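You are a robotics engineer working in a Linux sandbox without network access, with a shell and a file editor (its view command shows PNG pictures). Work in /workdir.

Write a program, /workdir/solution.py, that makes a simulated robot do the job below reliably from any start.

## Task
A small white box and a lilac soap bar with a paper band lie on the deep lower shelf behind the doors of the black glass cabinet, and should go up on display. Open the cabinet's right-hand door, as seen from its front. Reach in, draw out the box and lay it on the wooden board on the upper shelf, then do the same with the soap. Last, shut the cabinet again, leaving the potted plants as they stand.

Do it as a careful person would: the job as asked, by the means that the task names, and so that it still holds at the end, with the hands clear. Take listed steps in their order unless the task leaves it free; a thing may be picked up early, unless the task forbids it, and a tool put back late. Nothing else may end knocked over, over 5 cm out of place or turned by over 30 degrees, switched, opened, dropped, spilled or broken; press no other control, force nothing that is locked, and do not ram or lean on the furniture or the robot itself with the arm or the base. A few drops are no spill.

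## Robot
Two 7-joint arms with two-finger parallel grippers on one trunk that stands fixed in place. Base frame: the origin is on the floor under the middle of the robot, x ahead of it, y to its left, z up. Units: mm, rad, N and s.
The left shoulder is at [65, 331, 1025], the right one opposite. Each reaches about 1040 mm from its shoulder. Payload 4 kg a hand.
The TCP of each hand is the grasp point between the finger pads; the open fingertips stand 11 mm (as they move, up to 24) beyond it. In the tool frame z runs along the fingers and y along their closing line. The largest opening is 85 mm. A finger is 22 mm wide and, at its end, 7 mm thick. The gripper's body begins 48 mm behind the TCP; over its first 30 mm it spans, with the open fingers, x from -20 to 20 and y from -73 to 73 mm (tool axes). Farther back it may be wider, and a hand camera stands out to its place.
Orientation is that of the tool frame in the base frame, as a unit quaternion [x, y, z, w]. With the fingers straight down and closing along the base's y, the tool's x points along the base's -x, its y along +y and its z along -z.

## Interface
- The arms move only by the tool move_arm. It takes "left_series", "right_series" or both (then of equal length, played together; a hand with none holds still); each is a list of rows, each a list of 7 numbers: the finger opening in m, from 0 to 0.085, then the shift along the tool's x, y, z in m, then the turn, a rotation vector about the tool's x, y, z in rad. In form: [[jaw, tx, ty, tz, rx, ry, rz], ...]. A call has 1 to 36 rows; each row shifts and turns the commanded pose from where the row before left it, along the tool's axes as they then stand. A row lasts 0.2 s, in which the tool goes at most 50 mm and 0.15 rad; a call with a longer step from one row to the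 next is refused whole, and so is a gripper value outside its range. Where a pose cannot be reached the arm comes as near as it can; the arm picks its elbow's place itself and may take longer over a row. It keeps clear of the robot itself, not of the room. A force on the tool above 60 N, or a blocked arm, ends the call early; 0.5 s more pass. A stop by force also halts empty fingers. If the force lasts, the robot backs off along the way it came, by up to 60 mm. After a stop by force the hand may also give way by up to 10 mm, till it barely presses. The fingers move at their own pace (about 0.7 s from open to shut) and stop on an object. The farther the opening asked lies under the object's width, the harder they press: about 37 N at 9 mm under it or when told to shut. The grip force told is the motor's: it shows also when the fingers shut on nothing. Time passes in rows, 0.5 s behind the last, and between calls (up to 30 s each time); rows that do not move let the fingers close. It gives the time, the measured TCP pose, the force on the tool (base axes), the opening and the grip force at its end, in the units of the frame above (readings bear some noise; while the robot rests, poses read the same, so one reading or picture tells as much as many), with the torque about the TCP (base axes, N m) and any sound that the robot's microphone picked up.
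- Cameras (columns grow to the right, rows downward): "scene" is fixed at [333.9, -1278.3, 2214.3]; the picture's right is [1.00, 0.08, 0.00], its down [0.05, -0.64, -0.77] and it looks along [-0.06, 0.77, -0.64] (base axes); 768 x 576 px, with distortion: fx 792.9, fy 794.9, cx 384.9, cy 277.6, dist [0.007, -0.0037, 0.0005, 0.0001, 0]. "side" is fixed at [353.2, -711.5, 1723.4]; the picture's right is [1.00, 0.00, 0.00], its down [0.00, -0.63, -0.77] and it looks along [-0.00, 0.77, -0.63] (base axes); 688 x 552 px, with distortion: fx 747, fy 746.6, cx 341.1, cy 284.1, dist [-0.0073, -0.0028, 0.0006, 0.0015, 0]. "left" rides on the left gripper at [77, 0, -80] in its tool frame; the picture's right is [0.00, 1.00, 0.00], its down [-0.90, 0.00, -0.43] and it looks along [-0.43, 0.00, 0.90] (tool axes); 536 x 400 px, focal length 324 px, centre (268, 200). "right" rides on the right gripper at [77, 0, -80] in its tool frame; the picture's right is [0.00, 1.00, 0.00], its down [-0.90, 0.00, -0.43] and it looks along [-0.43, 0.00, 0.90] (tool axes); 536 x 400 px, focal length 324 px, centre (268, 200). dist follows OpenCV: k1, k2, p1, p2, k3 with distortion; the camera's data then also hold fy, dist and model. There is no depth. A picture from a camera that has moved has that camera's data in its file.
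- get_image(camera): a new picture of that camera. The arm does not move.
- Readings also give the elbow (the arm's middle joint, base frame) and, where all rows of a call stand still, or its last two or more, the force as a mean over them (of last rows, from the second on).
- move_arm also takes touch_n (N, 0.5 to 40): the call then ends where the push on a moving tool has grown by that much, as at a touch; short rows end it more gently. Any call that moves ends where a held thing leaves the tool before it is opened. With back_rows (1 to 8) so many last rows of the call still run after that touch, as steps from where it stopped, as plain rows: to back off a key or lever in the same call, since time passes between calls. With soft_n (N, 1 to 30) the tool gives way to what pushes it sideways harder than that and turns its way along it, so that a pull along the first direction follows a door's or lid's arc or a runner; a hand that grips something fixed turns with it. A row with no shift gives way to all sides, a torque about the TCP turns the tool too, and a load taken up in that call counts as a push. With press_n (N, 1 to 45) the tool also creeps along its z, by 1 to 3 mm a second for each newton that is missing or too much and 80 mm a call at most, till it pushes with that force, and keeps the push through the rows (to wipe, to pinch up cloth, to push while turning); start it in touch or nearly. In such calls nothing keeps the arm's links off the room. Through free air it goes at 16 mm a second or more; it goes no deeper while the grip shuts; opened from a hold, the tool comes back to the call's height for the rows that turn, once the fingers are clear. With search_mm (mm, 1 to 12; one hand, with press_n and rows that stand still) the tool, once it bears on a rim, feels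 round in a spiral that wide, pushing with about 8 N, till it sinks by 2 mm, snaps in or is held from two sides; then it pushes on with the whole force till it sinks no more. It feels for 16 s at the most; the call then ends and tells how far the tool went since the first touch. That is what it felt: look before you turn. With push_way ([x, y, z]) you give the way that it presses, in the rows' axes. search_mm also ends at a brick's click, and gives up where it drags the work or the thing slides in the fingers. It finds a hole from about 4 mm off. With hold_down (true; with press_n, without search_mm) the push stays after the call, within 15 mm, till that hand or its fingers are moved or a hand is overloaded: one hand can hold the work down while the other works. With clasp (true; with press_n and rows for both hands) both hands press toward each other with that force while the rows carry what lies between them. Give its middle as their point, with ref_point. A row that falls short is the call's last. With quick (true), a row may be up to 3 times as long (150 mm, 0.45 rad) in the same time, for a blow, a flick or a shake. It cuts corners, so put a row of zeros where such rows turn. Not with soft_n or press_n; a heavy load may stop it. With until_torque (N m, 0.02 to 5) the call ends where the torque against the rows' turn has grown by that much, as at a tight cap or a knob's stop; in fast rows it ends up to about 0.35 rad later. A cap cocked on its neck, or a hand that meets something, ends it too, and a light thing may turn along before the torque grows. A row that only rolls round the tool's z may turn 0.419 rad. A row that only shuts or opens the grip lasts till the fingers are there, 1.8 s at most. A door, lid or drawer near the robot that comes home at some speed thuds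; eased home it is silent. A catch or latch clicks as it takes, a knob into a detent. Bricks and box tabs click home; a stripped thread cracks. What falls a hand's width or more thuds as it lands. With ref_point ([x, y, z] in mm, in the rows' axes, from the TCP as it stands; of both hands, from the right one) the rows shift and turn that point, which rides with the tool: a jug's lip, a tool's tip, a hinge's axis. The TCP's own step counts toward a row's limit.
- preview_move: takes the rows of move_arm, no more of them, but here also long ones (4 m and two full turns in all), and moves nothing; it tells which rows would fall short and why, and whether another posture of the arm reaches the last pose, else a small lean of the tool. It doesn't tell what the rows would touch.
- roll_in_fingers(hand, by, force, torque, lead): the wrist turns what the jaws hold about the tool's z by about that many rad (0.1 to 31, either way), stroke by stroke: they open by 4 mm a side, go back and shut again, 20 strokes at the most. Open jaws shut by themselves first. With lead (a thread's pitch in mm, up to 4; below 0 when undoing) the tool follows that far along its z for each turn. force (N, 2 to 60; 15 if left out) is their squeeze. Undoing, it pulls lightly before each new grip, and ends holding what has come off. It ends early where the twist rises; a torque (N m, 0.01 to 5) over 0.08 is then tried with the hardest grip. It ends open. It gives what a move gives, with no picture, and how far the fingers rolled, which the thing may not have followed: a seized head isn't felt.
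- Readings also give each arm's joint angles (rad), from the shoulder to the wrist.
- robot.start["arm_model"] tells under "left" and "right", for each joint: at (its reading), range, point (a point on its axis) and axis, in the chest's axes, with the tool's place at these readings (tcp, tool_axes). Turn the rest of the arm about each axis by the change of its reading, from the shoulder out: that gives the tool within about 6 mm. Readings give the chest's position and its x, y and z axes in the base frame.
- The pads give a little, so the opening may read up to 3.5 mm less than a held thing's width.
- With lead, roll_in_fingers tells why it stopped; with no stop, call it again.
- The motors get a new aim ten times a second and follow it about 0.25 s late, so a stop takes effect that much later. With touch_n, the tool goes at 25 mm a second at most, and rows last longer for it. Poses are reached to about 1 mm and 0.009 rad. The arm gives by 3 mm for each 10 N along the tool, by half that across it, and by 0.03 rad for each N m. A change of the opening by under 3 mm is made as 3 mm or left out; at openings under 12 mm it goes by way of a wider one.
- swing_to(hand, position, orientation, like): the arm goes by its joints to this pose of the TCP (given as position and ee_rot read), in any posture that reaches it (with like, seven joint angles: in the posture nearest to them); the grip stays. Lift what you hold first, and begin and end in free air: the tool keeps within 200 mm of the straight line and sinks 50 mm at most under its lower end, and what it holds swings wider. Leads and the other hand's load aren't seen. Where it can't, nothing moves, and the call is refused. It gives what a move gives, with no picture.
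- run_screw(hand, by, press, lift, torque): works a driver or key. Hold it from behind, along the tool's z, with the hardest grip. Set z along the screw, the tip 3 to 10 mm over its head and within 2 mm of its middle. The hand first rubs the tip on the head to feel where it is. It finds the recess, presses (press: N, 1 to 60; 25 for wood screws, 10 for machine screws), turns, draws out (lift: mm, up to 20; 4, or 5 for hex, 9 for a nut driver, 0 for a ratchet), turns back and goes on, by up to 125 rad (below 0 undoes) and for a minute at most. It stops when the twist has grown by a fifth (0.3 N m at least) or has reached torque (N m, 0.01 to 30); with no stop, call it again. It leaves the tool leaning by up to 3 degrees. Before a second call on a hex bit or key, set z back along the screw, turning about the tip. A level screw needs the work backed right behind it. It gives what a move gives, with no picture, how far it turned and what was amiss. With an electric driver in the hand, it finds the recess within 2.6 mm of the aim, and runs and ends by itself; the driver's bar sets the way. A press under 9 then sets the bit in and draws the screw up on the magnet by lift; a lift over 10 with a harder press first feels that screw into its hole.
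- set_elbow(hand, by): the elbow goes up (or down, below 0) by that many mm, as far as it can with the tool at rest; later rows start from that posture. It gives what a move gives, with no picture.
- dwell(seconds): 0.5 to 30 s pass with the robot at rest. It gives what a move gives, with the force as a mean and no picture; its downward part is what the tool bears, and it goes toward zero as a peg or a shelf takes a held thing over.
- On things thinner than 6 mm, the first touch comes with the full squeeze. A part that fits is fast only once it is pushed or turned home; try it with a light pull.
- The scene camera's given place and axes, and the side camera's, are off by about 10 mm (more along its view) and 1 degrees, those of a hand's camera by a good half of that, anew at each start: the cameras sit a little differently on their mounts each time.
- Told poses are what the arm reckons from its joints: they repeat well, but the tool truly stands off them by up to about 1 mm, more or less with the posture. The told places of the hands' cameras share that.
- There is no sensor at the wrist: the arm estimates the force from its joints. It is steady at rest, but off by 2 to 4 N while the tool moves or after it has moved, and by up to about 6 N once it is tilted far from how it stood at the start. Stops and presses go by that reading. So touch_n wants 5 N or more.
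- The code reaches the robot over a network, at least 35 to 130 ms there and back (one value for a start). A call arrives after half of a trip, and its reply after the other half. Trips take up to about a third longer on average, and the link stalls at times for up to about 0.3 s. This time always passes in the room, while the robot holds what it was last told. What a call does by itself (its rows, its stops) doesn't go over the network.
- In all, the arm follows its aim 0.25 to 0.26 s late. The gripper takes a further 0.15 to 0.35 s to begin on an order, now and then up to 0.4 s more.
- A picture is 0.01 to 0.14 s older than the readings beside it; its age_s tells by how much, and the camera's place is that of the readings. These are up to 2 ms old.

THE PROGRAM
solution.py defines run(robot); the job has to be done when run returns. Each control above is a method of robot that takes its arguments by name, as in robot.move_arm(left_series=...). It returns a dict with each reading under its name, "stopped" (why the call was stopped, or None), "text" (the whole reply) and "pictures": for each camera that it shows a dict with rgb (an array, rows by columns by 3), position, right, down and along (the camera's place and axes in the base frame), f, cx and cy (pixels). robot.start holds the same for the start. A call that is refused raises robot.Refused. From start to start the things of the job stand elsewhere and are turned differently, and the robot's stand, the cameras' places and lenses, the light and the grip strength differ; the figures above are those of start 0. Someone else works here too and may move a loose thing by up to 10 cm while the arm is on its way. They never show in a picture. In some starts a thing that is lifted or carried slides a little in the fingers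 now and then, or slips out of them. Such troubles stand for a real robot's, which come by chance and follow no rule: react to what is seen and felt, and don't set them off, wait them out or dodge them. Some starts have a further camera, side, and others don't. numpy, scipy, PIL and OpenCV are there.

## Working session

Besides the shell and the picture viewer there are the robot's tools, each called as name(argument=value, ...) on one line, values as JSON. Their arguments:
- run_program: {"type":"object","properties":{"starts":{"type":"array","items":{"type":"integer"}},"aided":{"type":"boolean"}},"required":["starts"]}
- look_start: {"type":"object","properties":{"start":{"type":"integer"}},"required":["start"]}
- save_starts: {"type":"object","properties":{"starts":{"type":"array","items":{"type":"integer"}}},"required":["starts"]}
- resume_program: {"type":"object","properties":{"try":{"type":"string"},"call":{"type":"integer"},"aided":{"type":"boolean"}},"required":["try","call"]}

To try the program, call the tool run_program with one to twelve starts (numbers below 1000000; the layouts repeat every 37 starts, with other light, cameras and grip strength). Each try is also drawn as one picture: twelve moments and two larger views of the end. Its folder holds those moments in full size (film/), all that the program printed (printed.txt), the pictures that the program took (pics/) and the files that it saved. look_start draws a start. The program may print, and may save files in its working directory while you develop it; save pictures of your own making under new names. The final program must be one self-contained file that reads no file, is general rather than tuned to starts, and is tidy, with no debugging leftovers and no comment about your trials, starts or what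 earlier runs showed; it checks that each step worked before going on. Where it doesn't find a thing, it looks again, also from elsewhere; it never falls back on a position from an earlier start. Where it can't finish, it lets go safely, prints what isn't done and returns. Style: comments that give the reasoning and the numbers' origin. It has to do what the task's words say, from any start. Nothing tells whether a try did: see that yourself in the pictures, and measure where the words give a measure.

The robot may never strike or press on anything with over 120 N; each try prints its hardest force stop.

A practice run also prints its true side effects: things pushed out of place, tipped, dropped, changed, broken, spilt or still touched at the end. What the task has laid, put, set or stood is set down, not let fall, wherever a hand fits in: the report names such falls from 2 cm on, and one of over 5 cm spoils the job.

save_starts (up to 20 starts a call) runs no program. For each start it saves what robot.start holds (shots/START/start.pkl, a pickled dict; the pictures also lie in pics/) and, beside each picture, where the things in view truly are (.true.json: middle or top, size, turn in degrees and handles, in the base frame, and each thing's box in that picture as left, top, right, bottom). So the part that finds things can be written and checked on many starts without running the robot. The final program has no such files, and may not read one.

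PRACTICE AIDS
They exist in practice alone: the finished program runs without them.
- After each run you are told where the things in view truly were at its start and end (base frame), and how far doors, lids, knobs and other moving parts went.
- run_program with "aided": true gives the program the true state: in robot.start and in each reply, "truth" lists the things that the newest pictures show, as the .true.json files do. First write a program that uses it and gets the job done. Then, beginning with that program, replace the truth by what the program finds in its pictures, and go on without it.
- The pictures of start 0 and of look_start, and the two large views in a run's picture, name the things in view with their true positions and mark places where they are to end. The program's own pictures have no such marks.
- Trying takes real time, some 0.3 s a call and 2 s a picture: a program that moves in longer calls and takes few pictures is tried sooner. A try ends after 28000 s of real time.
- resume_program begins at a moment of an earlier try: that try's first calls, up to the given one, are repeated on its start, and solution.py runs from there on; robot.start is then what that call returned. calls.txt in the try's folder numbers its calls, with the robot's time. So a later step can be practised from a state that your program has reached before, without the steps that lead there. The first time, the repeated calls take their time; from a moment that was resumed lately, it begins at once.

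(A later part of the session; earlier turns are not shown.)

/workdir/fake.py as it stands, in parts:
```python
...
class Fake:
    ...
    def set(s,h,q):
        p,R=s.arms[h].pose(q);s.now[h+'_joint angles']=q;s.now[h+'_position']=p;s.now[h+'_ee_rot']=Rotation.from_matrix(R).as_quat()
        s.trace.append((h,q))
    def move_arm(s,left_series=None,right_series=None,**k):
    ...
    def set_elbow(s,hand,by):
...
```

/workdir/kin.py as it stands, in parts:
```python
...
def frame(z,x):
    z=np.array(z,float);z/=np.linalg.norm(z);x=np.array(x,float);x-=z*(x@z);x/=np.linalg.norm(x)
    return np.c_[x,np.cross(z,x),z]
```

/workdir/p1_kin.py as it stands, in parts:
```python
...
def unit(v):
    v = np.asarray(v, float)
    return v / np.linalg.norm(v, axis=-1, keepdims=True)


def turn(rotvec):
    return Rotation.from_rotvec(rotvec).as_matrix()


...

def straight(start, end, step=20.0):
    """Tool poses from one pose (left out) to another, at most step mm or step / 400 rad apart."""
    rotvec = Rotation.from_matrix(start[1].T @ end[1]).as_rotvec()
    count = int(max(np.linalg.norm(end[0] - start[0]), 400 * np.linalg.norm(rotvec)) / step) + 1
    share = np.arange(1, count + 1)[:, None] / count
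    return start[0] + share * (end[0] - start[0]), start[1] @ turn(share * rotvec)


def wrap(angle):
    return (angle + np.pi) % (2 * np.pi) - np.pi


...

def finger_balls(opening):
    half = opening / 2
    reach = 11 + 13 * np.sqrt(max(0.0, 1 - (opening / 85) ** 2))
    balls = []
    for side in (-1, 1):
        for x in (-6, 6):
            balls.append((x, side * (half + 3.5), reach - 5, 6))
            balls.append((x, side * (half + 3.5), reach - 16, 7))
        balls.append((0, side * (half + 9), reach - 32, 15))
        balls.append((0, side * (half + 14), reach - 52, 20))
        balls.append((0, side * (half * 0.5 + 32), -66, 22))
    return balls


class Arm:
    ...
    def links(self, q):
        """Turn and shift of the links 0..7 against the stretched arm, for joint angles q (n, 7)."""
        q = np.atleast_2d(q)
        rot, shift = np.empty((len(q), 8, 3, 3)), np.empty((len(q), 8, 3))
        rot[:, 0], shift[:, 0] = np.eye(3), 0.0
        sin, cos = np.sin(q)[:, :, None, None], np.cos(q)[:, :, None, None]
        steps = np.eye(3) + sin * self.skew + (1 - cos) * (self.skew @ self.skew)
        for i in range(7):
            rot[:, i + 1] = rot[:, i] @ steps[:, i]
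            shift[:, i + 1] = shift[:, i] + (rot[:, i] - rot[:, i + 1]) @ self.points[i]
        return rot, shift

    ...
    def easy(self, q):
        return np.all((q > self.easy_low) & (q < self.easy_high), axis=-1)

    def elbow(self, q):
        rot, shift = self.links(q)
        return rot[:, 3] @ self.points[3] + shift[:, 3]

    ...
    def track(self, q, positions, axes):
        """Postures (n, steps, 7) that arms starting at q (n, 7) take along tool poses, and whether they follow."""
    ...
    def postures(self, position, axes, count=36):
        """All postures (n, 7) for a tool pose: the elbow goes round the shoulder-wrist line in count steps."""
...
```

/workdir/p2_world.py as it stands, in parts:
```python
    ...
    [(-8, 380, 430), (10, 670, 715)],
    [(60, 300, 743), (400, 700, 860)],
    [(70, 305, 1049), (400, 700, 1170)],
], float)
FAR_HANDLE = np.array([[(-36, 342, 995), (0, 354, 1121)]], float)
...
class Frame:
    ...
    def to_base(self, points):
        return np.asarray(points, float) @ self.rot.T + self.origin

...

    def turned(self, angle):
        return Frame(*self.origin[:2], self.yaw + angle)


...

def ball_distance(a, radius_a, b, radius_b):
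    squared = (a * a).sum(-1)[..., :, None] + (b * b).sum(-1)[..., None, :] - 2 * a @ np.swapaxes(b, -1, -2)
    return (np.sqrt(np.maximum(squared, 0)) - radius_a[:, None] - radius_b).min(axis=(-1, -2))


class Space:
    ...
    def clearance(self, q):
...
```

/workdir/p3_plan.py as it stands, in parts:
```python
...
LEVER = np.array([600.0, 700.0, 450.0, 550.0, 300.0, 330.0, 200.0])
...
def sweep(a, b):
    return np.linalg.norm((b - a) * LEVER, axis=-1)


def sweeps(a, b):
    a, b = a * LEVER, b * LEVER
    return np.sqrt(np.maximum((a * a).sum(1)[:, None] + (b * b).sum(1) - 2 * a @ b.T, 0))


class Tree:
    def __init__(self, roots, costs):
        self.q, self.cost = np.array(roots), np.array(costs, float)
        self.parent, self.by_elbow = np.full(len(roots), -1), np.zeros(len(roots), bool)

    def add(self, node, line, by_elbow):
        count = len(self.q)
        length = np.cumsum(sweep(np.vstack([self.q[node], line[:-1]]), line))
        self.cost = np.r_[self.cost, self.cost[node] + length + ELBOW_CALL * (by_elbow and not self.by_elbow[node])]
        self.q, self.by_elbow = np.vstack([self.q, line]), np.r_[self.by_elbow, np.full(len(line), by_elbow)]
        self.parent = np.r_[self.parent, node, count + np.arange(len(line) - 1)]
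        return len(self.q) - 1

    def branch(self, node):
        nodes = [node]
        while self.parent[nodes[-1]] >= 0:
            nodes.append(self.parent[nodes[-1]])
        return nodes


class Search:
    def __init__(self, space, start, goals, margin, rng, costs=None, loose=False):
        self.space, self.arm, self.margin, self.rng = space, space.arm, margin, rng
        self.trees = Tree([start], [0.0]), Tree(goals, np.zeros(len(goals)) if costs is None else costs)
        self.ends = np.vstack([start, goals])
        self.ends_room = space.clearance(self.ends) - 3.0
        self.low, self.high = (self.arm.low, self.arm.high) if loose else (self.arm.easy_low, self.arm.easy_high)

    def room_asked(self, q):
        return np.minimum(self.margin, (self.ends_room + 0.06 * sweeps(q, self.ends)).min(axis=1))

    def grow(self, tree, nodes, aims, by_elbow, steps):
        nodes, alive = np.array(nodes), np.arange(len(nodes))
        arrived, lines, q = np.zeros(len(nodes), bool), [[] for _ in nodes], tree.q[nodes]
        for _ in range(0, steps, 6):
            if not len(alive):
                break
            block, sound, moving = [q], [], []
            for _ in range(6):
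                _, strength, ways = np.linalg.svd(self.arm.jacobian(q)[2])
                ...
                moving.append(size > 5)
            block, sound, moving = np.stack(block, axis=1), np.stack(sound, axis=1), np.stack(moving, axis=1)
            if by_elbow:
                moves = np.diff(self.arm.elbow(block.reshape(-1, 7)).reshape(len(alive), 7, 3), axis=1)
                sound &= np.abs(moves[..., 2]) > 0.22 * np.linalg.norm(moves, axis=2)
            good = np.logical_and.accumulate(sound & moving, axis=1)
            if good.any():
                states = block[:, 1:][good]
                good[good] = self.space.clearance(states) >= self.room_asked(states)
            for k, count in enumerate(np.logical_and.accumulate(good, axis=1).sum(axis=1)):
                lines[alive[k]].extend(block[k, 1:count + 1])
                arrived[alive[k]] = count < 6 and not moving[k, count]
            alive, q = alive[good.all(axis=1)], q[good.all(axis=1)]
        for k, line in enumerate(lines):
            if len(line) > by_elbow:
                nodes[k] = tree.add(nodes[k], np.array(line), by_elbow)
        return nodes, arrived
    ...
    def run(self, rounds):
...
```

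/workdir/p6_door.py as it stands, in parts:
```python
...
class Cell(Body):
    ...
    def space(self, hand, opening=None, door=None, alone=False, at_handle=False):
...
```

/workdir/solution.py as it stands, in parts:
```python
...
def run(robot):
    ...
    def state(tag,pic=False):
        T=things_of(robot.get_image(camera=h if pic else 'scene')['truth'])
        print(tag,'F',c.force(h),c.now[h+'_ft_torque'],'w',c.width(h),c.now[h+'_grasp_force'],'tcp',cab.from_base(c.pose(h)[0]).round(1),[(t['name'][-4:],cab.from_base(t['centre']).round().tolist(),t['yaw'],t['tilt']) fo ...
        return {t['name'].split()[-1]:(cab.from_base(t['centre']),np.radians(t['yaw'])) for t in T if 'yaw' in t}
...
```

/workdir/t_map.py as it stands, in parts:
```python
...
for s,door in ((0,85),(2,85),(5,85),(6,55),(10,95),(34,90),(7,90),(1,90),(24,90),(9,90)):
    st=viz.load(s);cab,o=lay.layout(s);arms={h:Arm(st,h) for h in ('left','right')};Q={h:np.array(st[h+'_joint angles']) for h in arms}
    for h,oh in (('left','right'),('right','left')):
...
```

View /workdir/tmp/m.png

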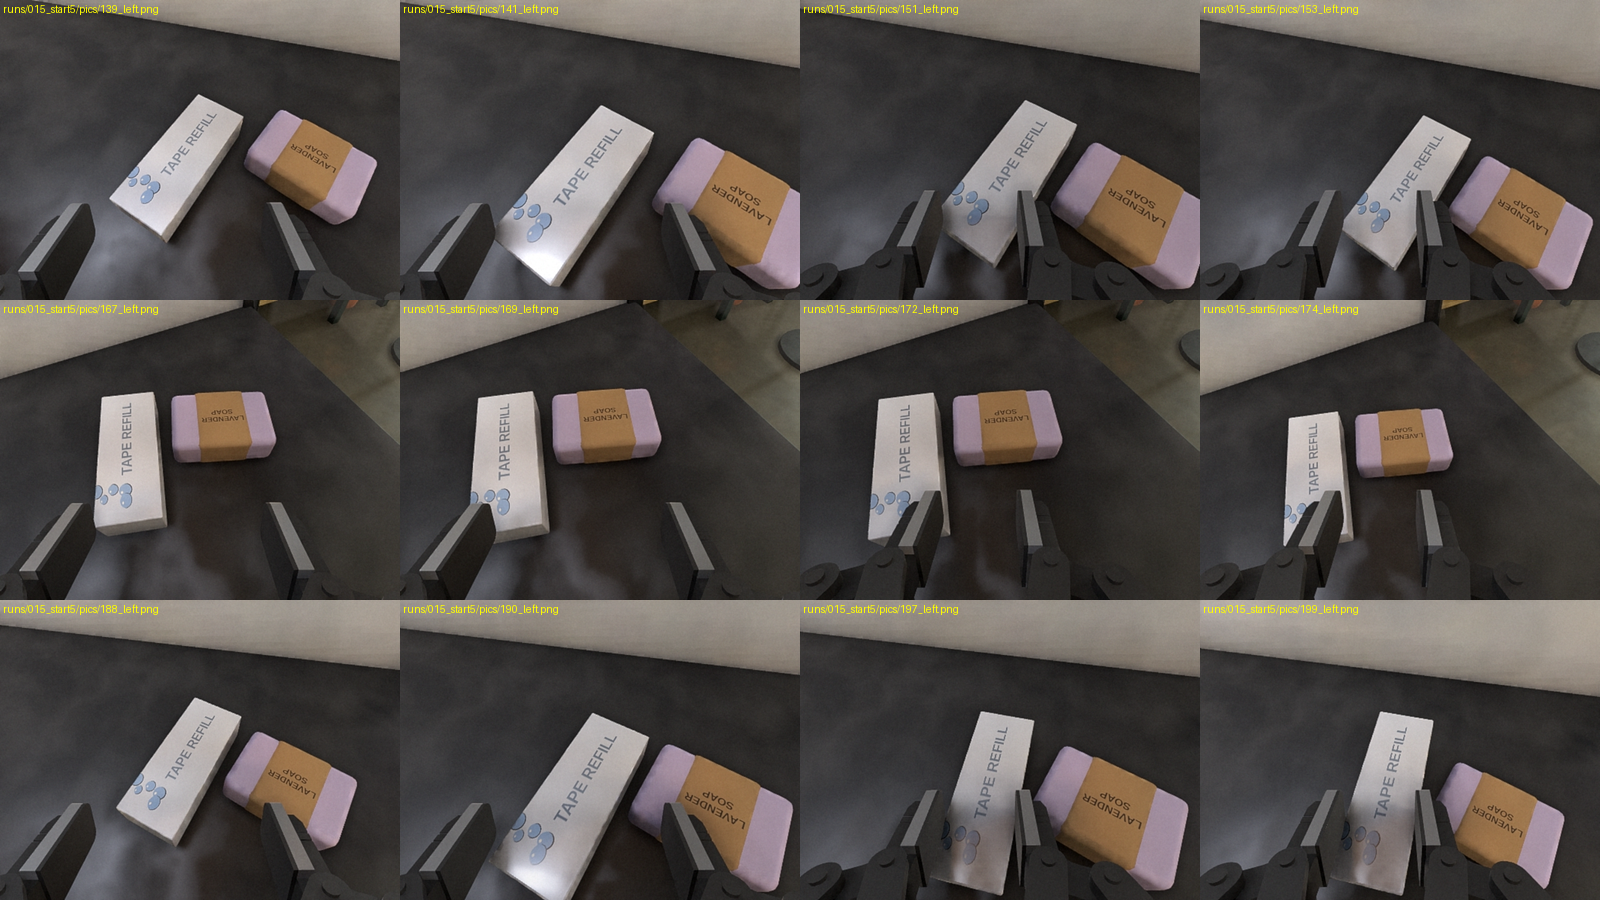

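```bash
cd /workdir
python3 - <<'E'
s=open('p1_kin.py').read()
i=s.index('def straight');j=s.index('def wrap')
s=s[:i]+'''def level(heading):
    return np.stack([np.cos(heading), np.sin(heading), 0.0 * heading], axis=-1)


def straight(start, end, step=20.0):
    """Tool poses from one pose (left out) to another, or to several, at most step mm or step / 400 rad apart."""
    rotvec = Rotation.from_matrix(start[1].T @ end[1]).as_rotvec()
    count = int(max(np.linalg.norm(end[0] - start[0], axis=-1).max(), 400 * np.linalg.norm(rotvec, axis=-1).max()) / step) + 1
    share = np.arange(1, count + 1)[:, None] / count
    turns = share * rotvec[..., None, :]
    return start[0] + share * (end[0] - start[0])[..., None, :], start[1] @ turn(turns.reshape(-1, 3)).reshape(turns.shape + (3,))


'''+s[j:]
s=s.replace('''def wrap(angle):
    return (angle + np.pi) % (2 * np.pi) - np.pi''','''def wrap(angle, period=2 * np.pi):
    return (angle + period / 2) % period - period / 2''')
s=s.replace('''def finger_balls(opening):
    half = opening / 2
    reach = 11 + 13 * np.sqrt(max(0.0, 1 - (opening / 85) ** 2))
''','''def tip_reach(opening):
    return 11 + 13 * np.sqrt(np.maximum(0.0, 1 - (opening / 85) ** 2))


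def finger_points(opening):
    """Points (..., n, 3) on the edges of the last 40 mm of both fingers, in the tool frame."""
    x, side, outer, back = (a.ravel() for a in np.meshgrid([-11, 11], [-1, 1], [0, 1], np.arange(0, 41, 5.0)))
    opening = np.asarray(opening, float)[..., None]
    y = side * (opening / 2 + outer * (7 + 0.3 * np.maximum(back - 6, 0)))
    return np.stack([x + 0 * y, y, tip_reach(opening) - back], axis=-1)


def finger_balls(opening):
    half, reach = opening / 2, tip_reach(opening)
''')
open('p1_kin.py','w').write(s)

s=open('p2_world.py').read()
s=s.replace("    [(60, 300, 743), (400, 700, 860)],\n    [(70, 305, 1049), (400, 700, 1170)],\n","    [(80, 303, 743), (240, 700, 855)],\n    [(240, 390, 743), (400, 700, 870)],\n    [(140, 290, 1049), (400, 700, 1170)],\n    [(60, 400, 1049), (140, 700, 1170)],\n")
s=s.replace('''def ball_distance''','''def block_distance(points, centre, yaw, size):
    """Distance of points (..., n, 3) from level blocks (...), below zero inside."""
    x, y, z = np.moveaxis(points - centre[..., None, :], -1, 0)
    cos, sin = np.cos(yaw)[..., None], np.sin(yaw)[..., None]
    gaps = np.abs([cos * x + sin * y, cos * y - sin * x, z]) - size.reshape((3,) + (1,) * x.ndim) / 2
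    return (np.linalg.norm(np.maximum(gaps, 0), axis=0) + np.minimum(gaps.max(axis=0), 0)).min(axis=-1)


def outline(centre, yaw, size):
    """Points (..., 16, 3) round level blocks, at half height."""
    ring = np.array([(x, y) for x in np.linspace(-1, 1, 5) for y in np.linspace(-1, 1, 5) if max(abs(x), abs(y)) == 1]) * size[:2] / 2
    return centre[..., None, :] + ring[:, :1] * level(yaw)[..., None, :] + ring[:, 1:] * level(yaw + np.pi / 2)[..., None, :]


def ball_distance''')
s=s.replace('''    def turned(self, angle):
        return Frame(*self.origin[:2], self.yaw + angle)
''','''    def turned(self, angle, at=(0.0, 0.0, 0.0)):
        return Frame(*self.to_base(at)[:2], self.yaw + angle)
''')
s=s.replace('''        q = np.atleast_2d(q)
        if len(q) > 400:''','''        q = np.atleast_2d(q)
        if q.ndim > 2 or not len(q):
            return self.clearance(q.reshape(-1, 7)).reshape(q.shape[:-1]) if q.size else np.empty(q.shape[:-1])
        if len(q) > 400:''')
open('p2_world.py','w').write(s)
E
cat > p4_body.py <<'E'
from p3_plan import *


class Stuck(Exception):
    pass


class Body:
    def __init__(self, robot):
        self.robot, self.now, self.rng = robot, robot.start, np.random.default_rng(1)
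        self.arms = {hand: Arm(robot.start, hand) for hand in ("left", "right")}
        self.jaw = {hand: float(min(85.0, self.width(hand))) for hand in self.arms}
        self.aim = {hand: self.pose(hand) for hand in self.arms}
        self.log = []  #DEV

    def joints(self, hand):
        return np.array(self.now[hand + "_joint angles"], float)

    def pose(self, hand):
        return np.array(self.now[hand + "_position"], float), Rotation.from_quat(self.now[hand + "_ee_rot"]).as_matrix()

    def force(self, hand):
        return np.array(self.now[hand + "_ft_force"], float)

    def width(self, hand):
        return self.now[hand + "_width"]

    def squeeze(self, hand):
        return self.now[hand + "_grasp_force"]

    def send(self, hand, positions, axes, loaded=False, **options):
        """One call through tool poses; tells why it was stopped, or None."""
        at, tool = self.aim[hand]
        at, tool = np.vstack([at, positions]), np.concatenate([[tool], axes])
        shifts = np.einsum("nji,nj->ni", tool[:-1], np.diff(at, axis=0)) / 1000
        turns = Rotation.from_matrix(tool[:-1].transpose(0, 2, 1) @ tool[1:]).as_rotvec()
        rows = np.c_[np.full(len(shifts), self.jaw[hand] / 1000), shifts, turns]
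        before = self.joints(hand)  #DEV
        self.now = self.robot.move_arm(**{hand + "_series": rows.tolist()}, **options)
        self.log.append((hand, before, positions, axes, self.joints(hand), self.now["stopped"], self.pose(hand)))  #DEV
        if self.now["stopped"]: print("STOPPED", self.now["stopped"], self.force(hand))  #DEV
        here, turned = self.pose(hand)
        astray = np.linalg.norm(here - at[-1]) > 2.0 or Rotation.from_matrix(turned.T @ tool[-1]).magnitude() > 0.015
        self.aim[hand] = (here, turned) if self.now["stopped"] or astray and not loaded else (at[-1], tool[-1])
        return self.now["stopped"]

    def glide(self, hand, positions, axes, step=20.0, **options):
        """Straight lines through tool poses, step mm in a row."""
        poses = [self.aim[hand]] + list(zip(positions, axes))
        at, tool = map(np.concatenate, zip(*(straight(a, b, step) for a, b in zip(poses, poses[1:]))))
        for i in range(0, len(at), 36):
            if self.send(hand, at[i:i + 36], tool[i:i + 36], **options):
                break
        return self.now["stopped"]

    def shift(self, hand, by, step=20.0, **options):
        return self.glide(hand, [self.aim[hand][0] + by], [self.aim[hand][1]], step, **options)

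    def grip(self, hand, opening):
        self.jaw[hand] = float(opening)
        self.now = self.robot.move_arm(**{hand + "_series": [[self.jaw[hand] / 1000] + [0.0] * 6]})
        return self.width(hand)

    def paced(self, space, line):
        """Postures, one for each row, along a line of postures: slow in tight places and round corners."""
        at, tool = space.arm.pose(line)
        steps = np.diff(line, axis=0)
        turns = Rotation.from_matrix(tool[:-1].transpose(0, 2, 1) @ tool[1:]).magnitude()
        ways = unit(steps * LEVER + 1e-9)
        corners = np.arccos(np.clip((ways[1:] * ways[:-1]).sum(axis=1), -1, 1))
        rows = np.max([np.linalg.norm(np.diff(at, axis=0), axis=1) / np.clip(space.clearance(line[1:]) + 8, 20, 42),
                       turns / 0.12, np.abs(steps).max(axis=1) / 0.14], axis=0)
        rows = np.r_[0, np.cumsum(rows + 0.4 * (np.r_[corners, 0] + np.r_[0, corners]))]
        marks = np.linspace(0, rows[-1], int(rows[-1]) + 2)[1:]
        return np.stack([np.interp(marks, rows, line[:, i]) for i in range(7)], axis=1)

    def follow(self, space, path, by_elbow):
        """Go along a planned path; False where the arm has left it."""
        arm, hand = space.arm, space.arm.hand
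        for part in np.split(np.arange(1, len(path)), np.flatnonzero(np.diff(by_elbow[1:])) + 1):
            if by_elbow[part[0]]:
                rise = arm.elbow(path[part[-1]])[0, 2] - arm.elbow(self.joints(hand))[0, 2]
                self.now = self.robot.set_elbow(hand=hand, by=float(rise + 2.5 * np.sign(rise)))
                print("   elbow %.0f miss %.0f" % (rise, sweep(self.joints(hand), path[part[-1]])))  #DEV
                if sweep(self.joints(hand), path[part[-1]]) > 60:
                    return False
                continue
            rows = self.paced(space, path[part[0] - 1:part[-1] + 1])
            while len(rows):
                count = 24 if arm.easy(np.vstack([self.joints(hand), rows[:24]])).all() else 5
                if self.send(hand, *arm.pose(rows[:count])):
                    raise Stopped(f"the {hand} arm was stopped on its way")
                if sweep(self.joints(hand), rows[:count][-1]) > 60:
                    print("   rows", len(rows[:count]), "miss %.0f" % sweep(self.joints(hand), rows[:count][-1]), (self.joints(hand) - rows[:count][-1]).round(2), self.joints(hand).round(2))  #DEV
                    return False
                rows = rows[count:]
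        return True

    def search(self, space, goals, costs, margin):
        for share, rounds, loose in ((1.0, 100, False), (0.7, 150, False), (0.5, 300, True)):
            search = Search(space, self.joints(space.arm.hand), goals, margin * share, self.rng, costs, loose)
            plan = search.run(rounds)
            if plan:
                print("  path", space.arm.hand, "share", share, "rounds", search.rounds, "cost %.0f" % search.cost, "t %.1f" % self.now["t"])  #DEV
                return plan
        return None

    def travel(self, space, goals, costs=None, margin=30.0):
        """Bring an arm to one of the postures; gives its number, or None where no way is found."""
        for _ in range(8):
            plan = self.search(space, goals, costs, margin) if len(goals) else None
            if plan is None:
                break
            if self.follow(space, *plan):
                return int(np.argmin(sweep(goals, plan[0][-1])))
        return None

    def able(self, space, q, positions, axes, room):
        """Which postures q (n, 7) can go through the tool poses, off their joint limits and with so much room."""
        if not len(q):
            return np.zeros(0, bool)
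        path, follows = space.arm.track(q, positions, axes)
        good = (follows & space.arm.easy(path)).all(axis=1)
        good[good] = (space.clearance(path[good]) >= room).all(axis=1)
        return good

    def entries(self, space, positions, axes, room):
        """Postures at the first of the tool poses from which the arm can go through the rest."""
        q = space.arm.postures(positions[0], axes[0], 48)
        return q[self.able(space, q, positions, axes, room)]

    def reach(self, space, positions, axes, work=None, room=8.0, margin=22.0):
        """Bring the tool to the beginning of one of several strokes (n, poses), the earlier the better.

        Gives its number, or None. A straight line is taken where it will do."""
        arm, hand, work = space.arm, space.arm.hand, work or space
        here = self.joints(hand)
        lines, follows = arm.track(np.tile(here, (len(positions), 1)), *straight(arm.pose(here), (positions[:, 0], axes[:, 0]), 12))
        for k in np.flatnonzero((follows & arm.easy(lines)).all(axis=1) & self.able(work, lines[:, -1], positions, axes, room)):
            line = np.vstack([here, lines[k]])
            rooms = space.clearance(line)
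            if np.all(rooms >= room_asked(line, line[[0, -1]], rooms[[0, -1]], 0.7 * margin)):
                if self.follow(space, line, np.zeros(len(line), bool)):
                    return k
                break
        goals = [self.entries(work, *stroke, room) for stroke in zip(positions, axes)]
        number = np.repeat(np.arange(len(goals)), [len(q) for q in goals])
        k = self.travel(space, np.concatenate(goals), 300.0 * number / len(goals), margin)
        return None if k is None else number[k]
E
python3 - <<'E'
s=open('/workdir/p4_body.py').read()
s=s.replace('''class Body:''','''class Stopped(Stuck):
    pass


class Body:''')
open('/workdir/p4_body.py','w').write(s)
s=open('/workdir/p3_plan.py').read()
s=s.replace('''class Tree:''','''def room_asked(q, ends, ends_room, margin):
    """A path keeps its margin, but for a funnel round an end that has less."""
    return np.minimum(margin, (ends_room - 3.0 + 0.06 * sweeps(q, ends)).min(axis=1))


class Tree:''')
s=s.replace("space.clearance(self.ends) - 3.0","space.clearance(self.ends)")
i=s.index("    def room_asked");j=s.index("    def grow")
s=s[:i]+s[j:]
s=s.replace("self.room_asked(states)","room_asked(states, self.ends, self.ends_room, self.margin)")
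open('/workdir/p3_plan.py','w').write(s)
E
```

```text
(no output)
```

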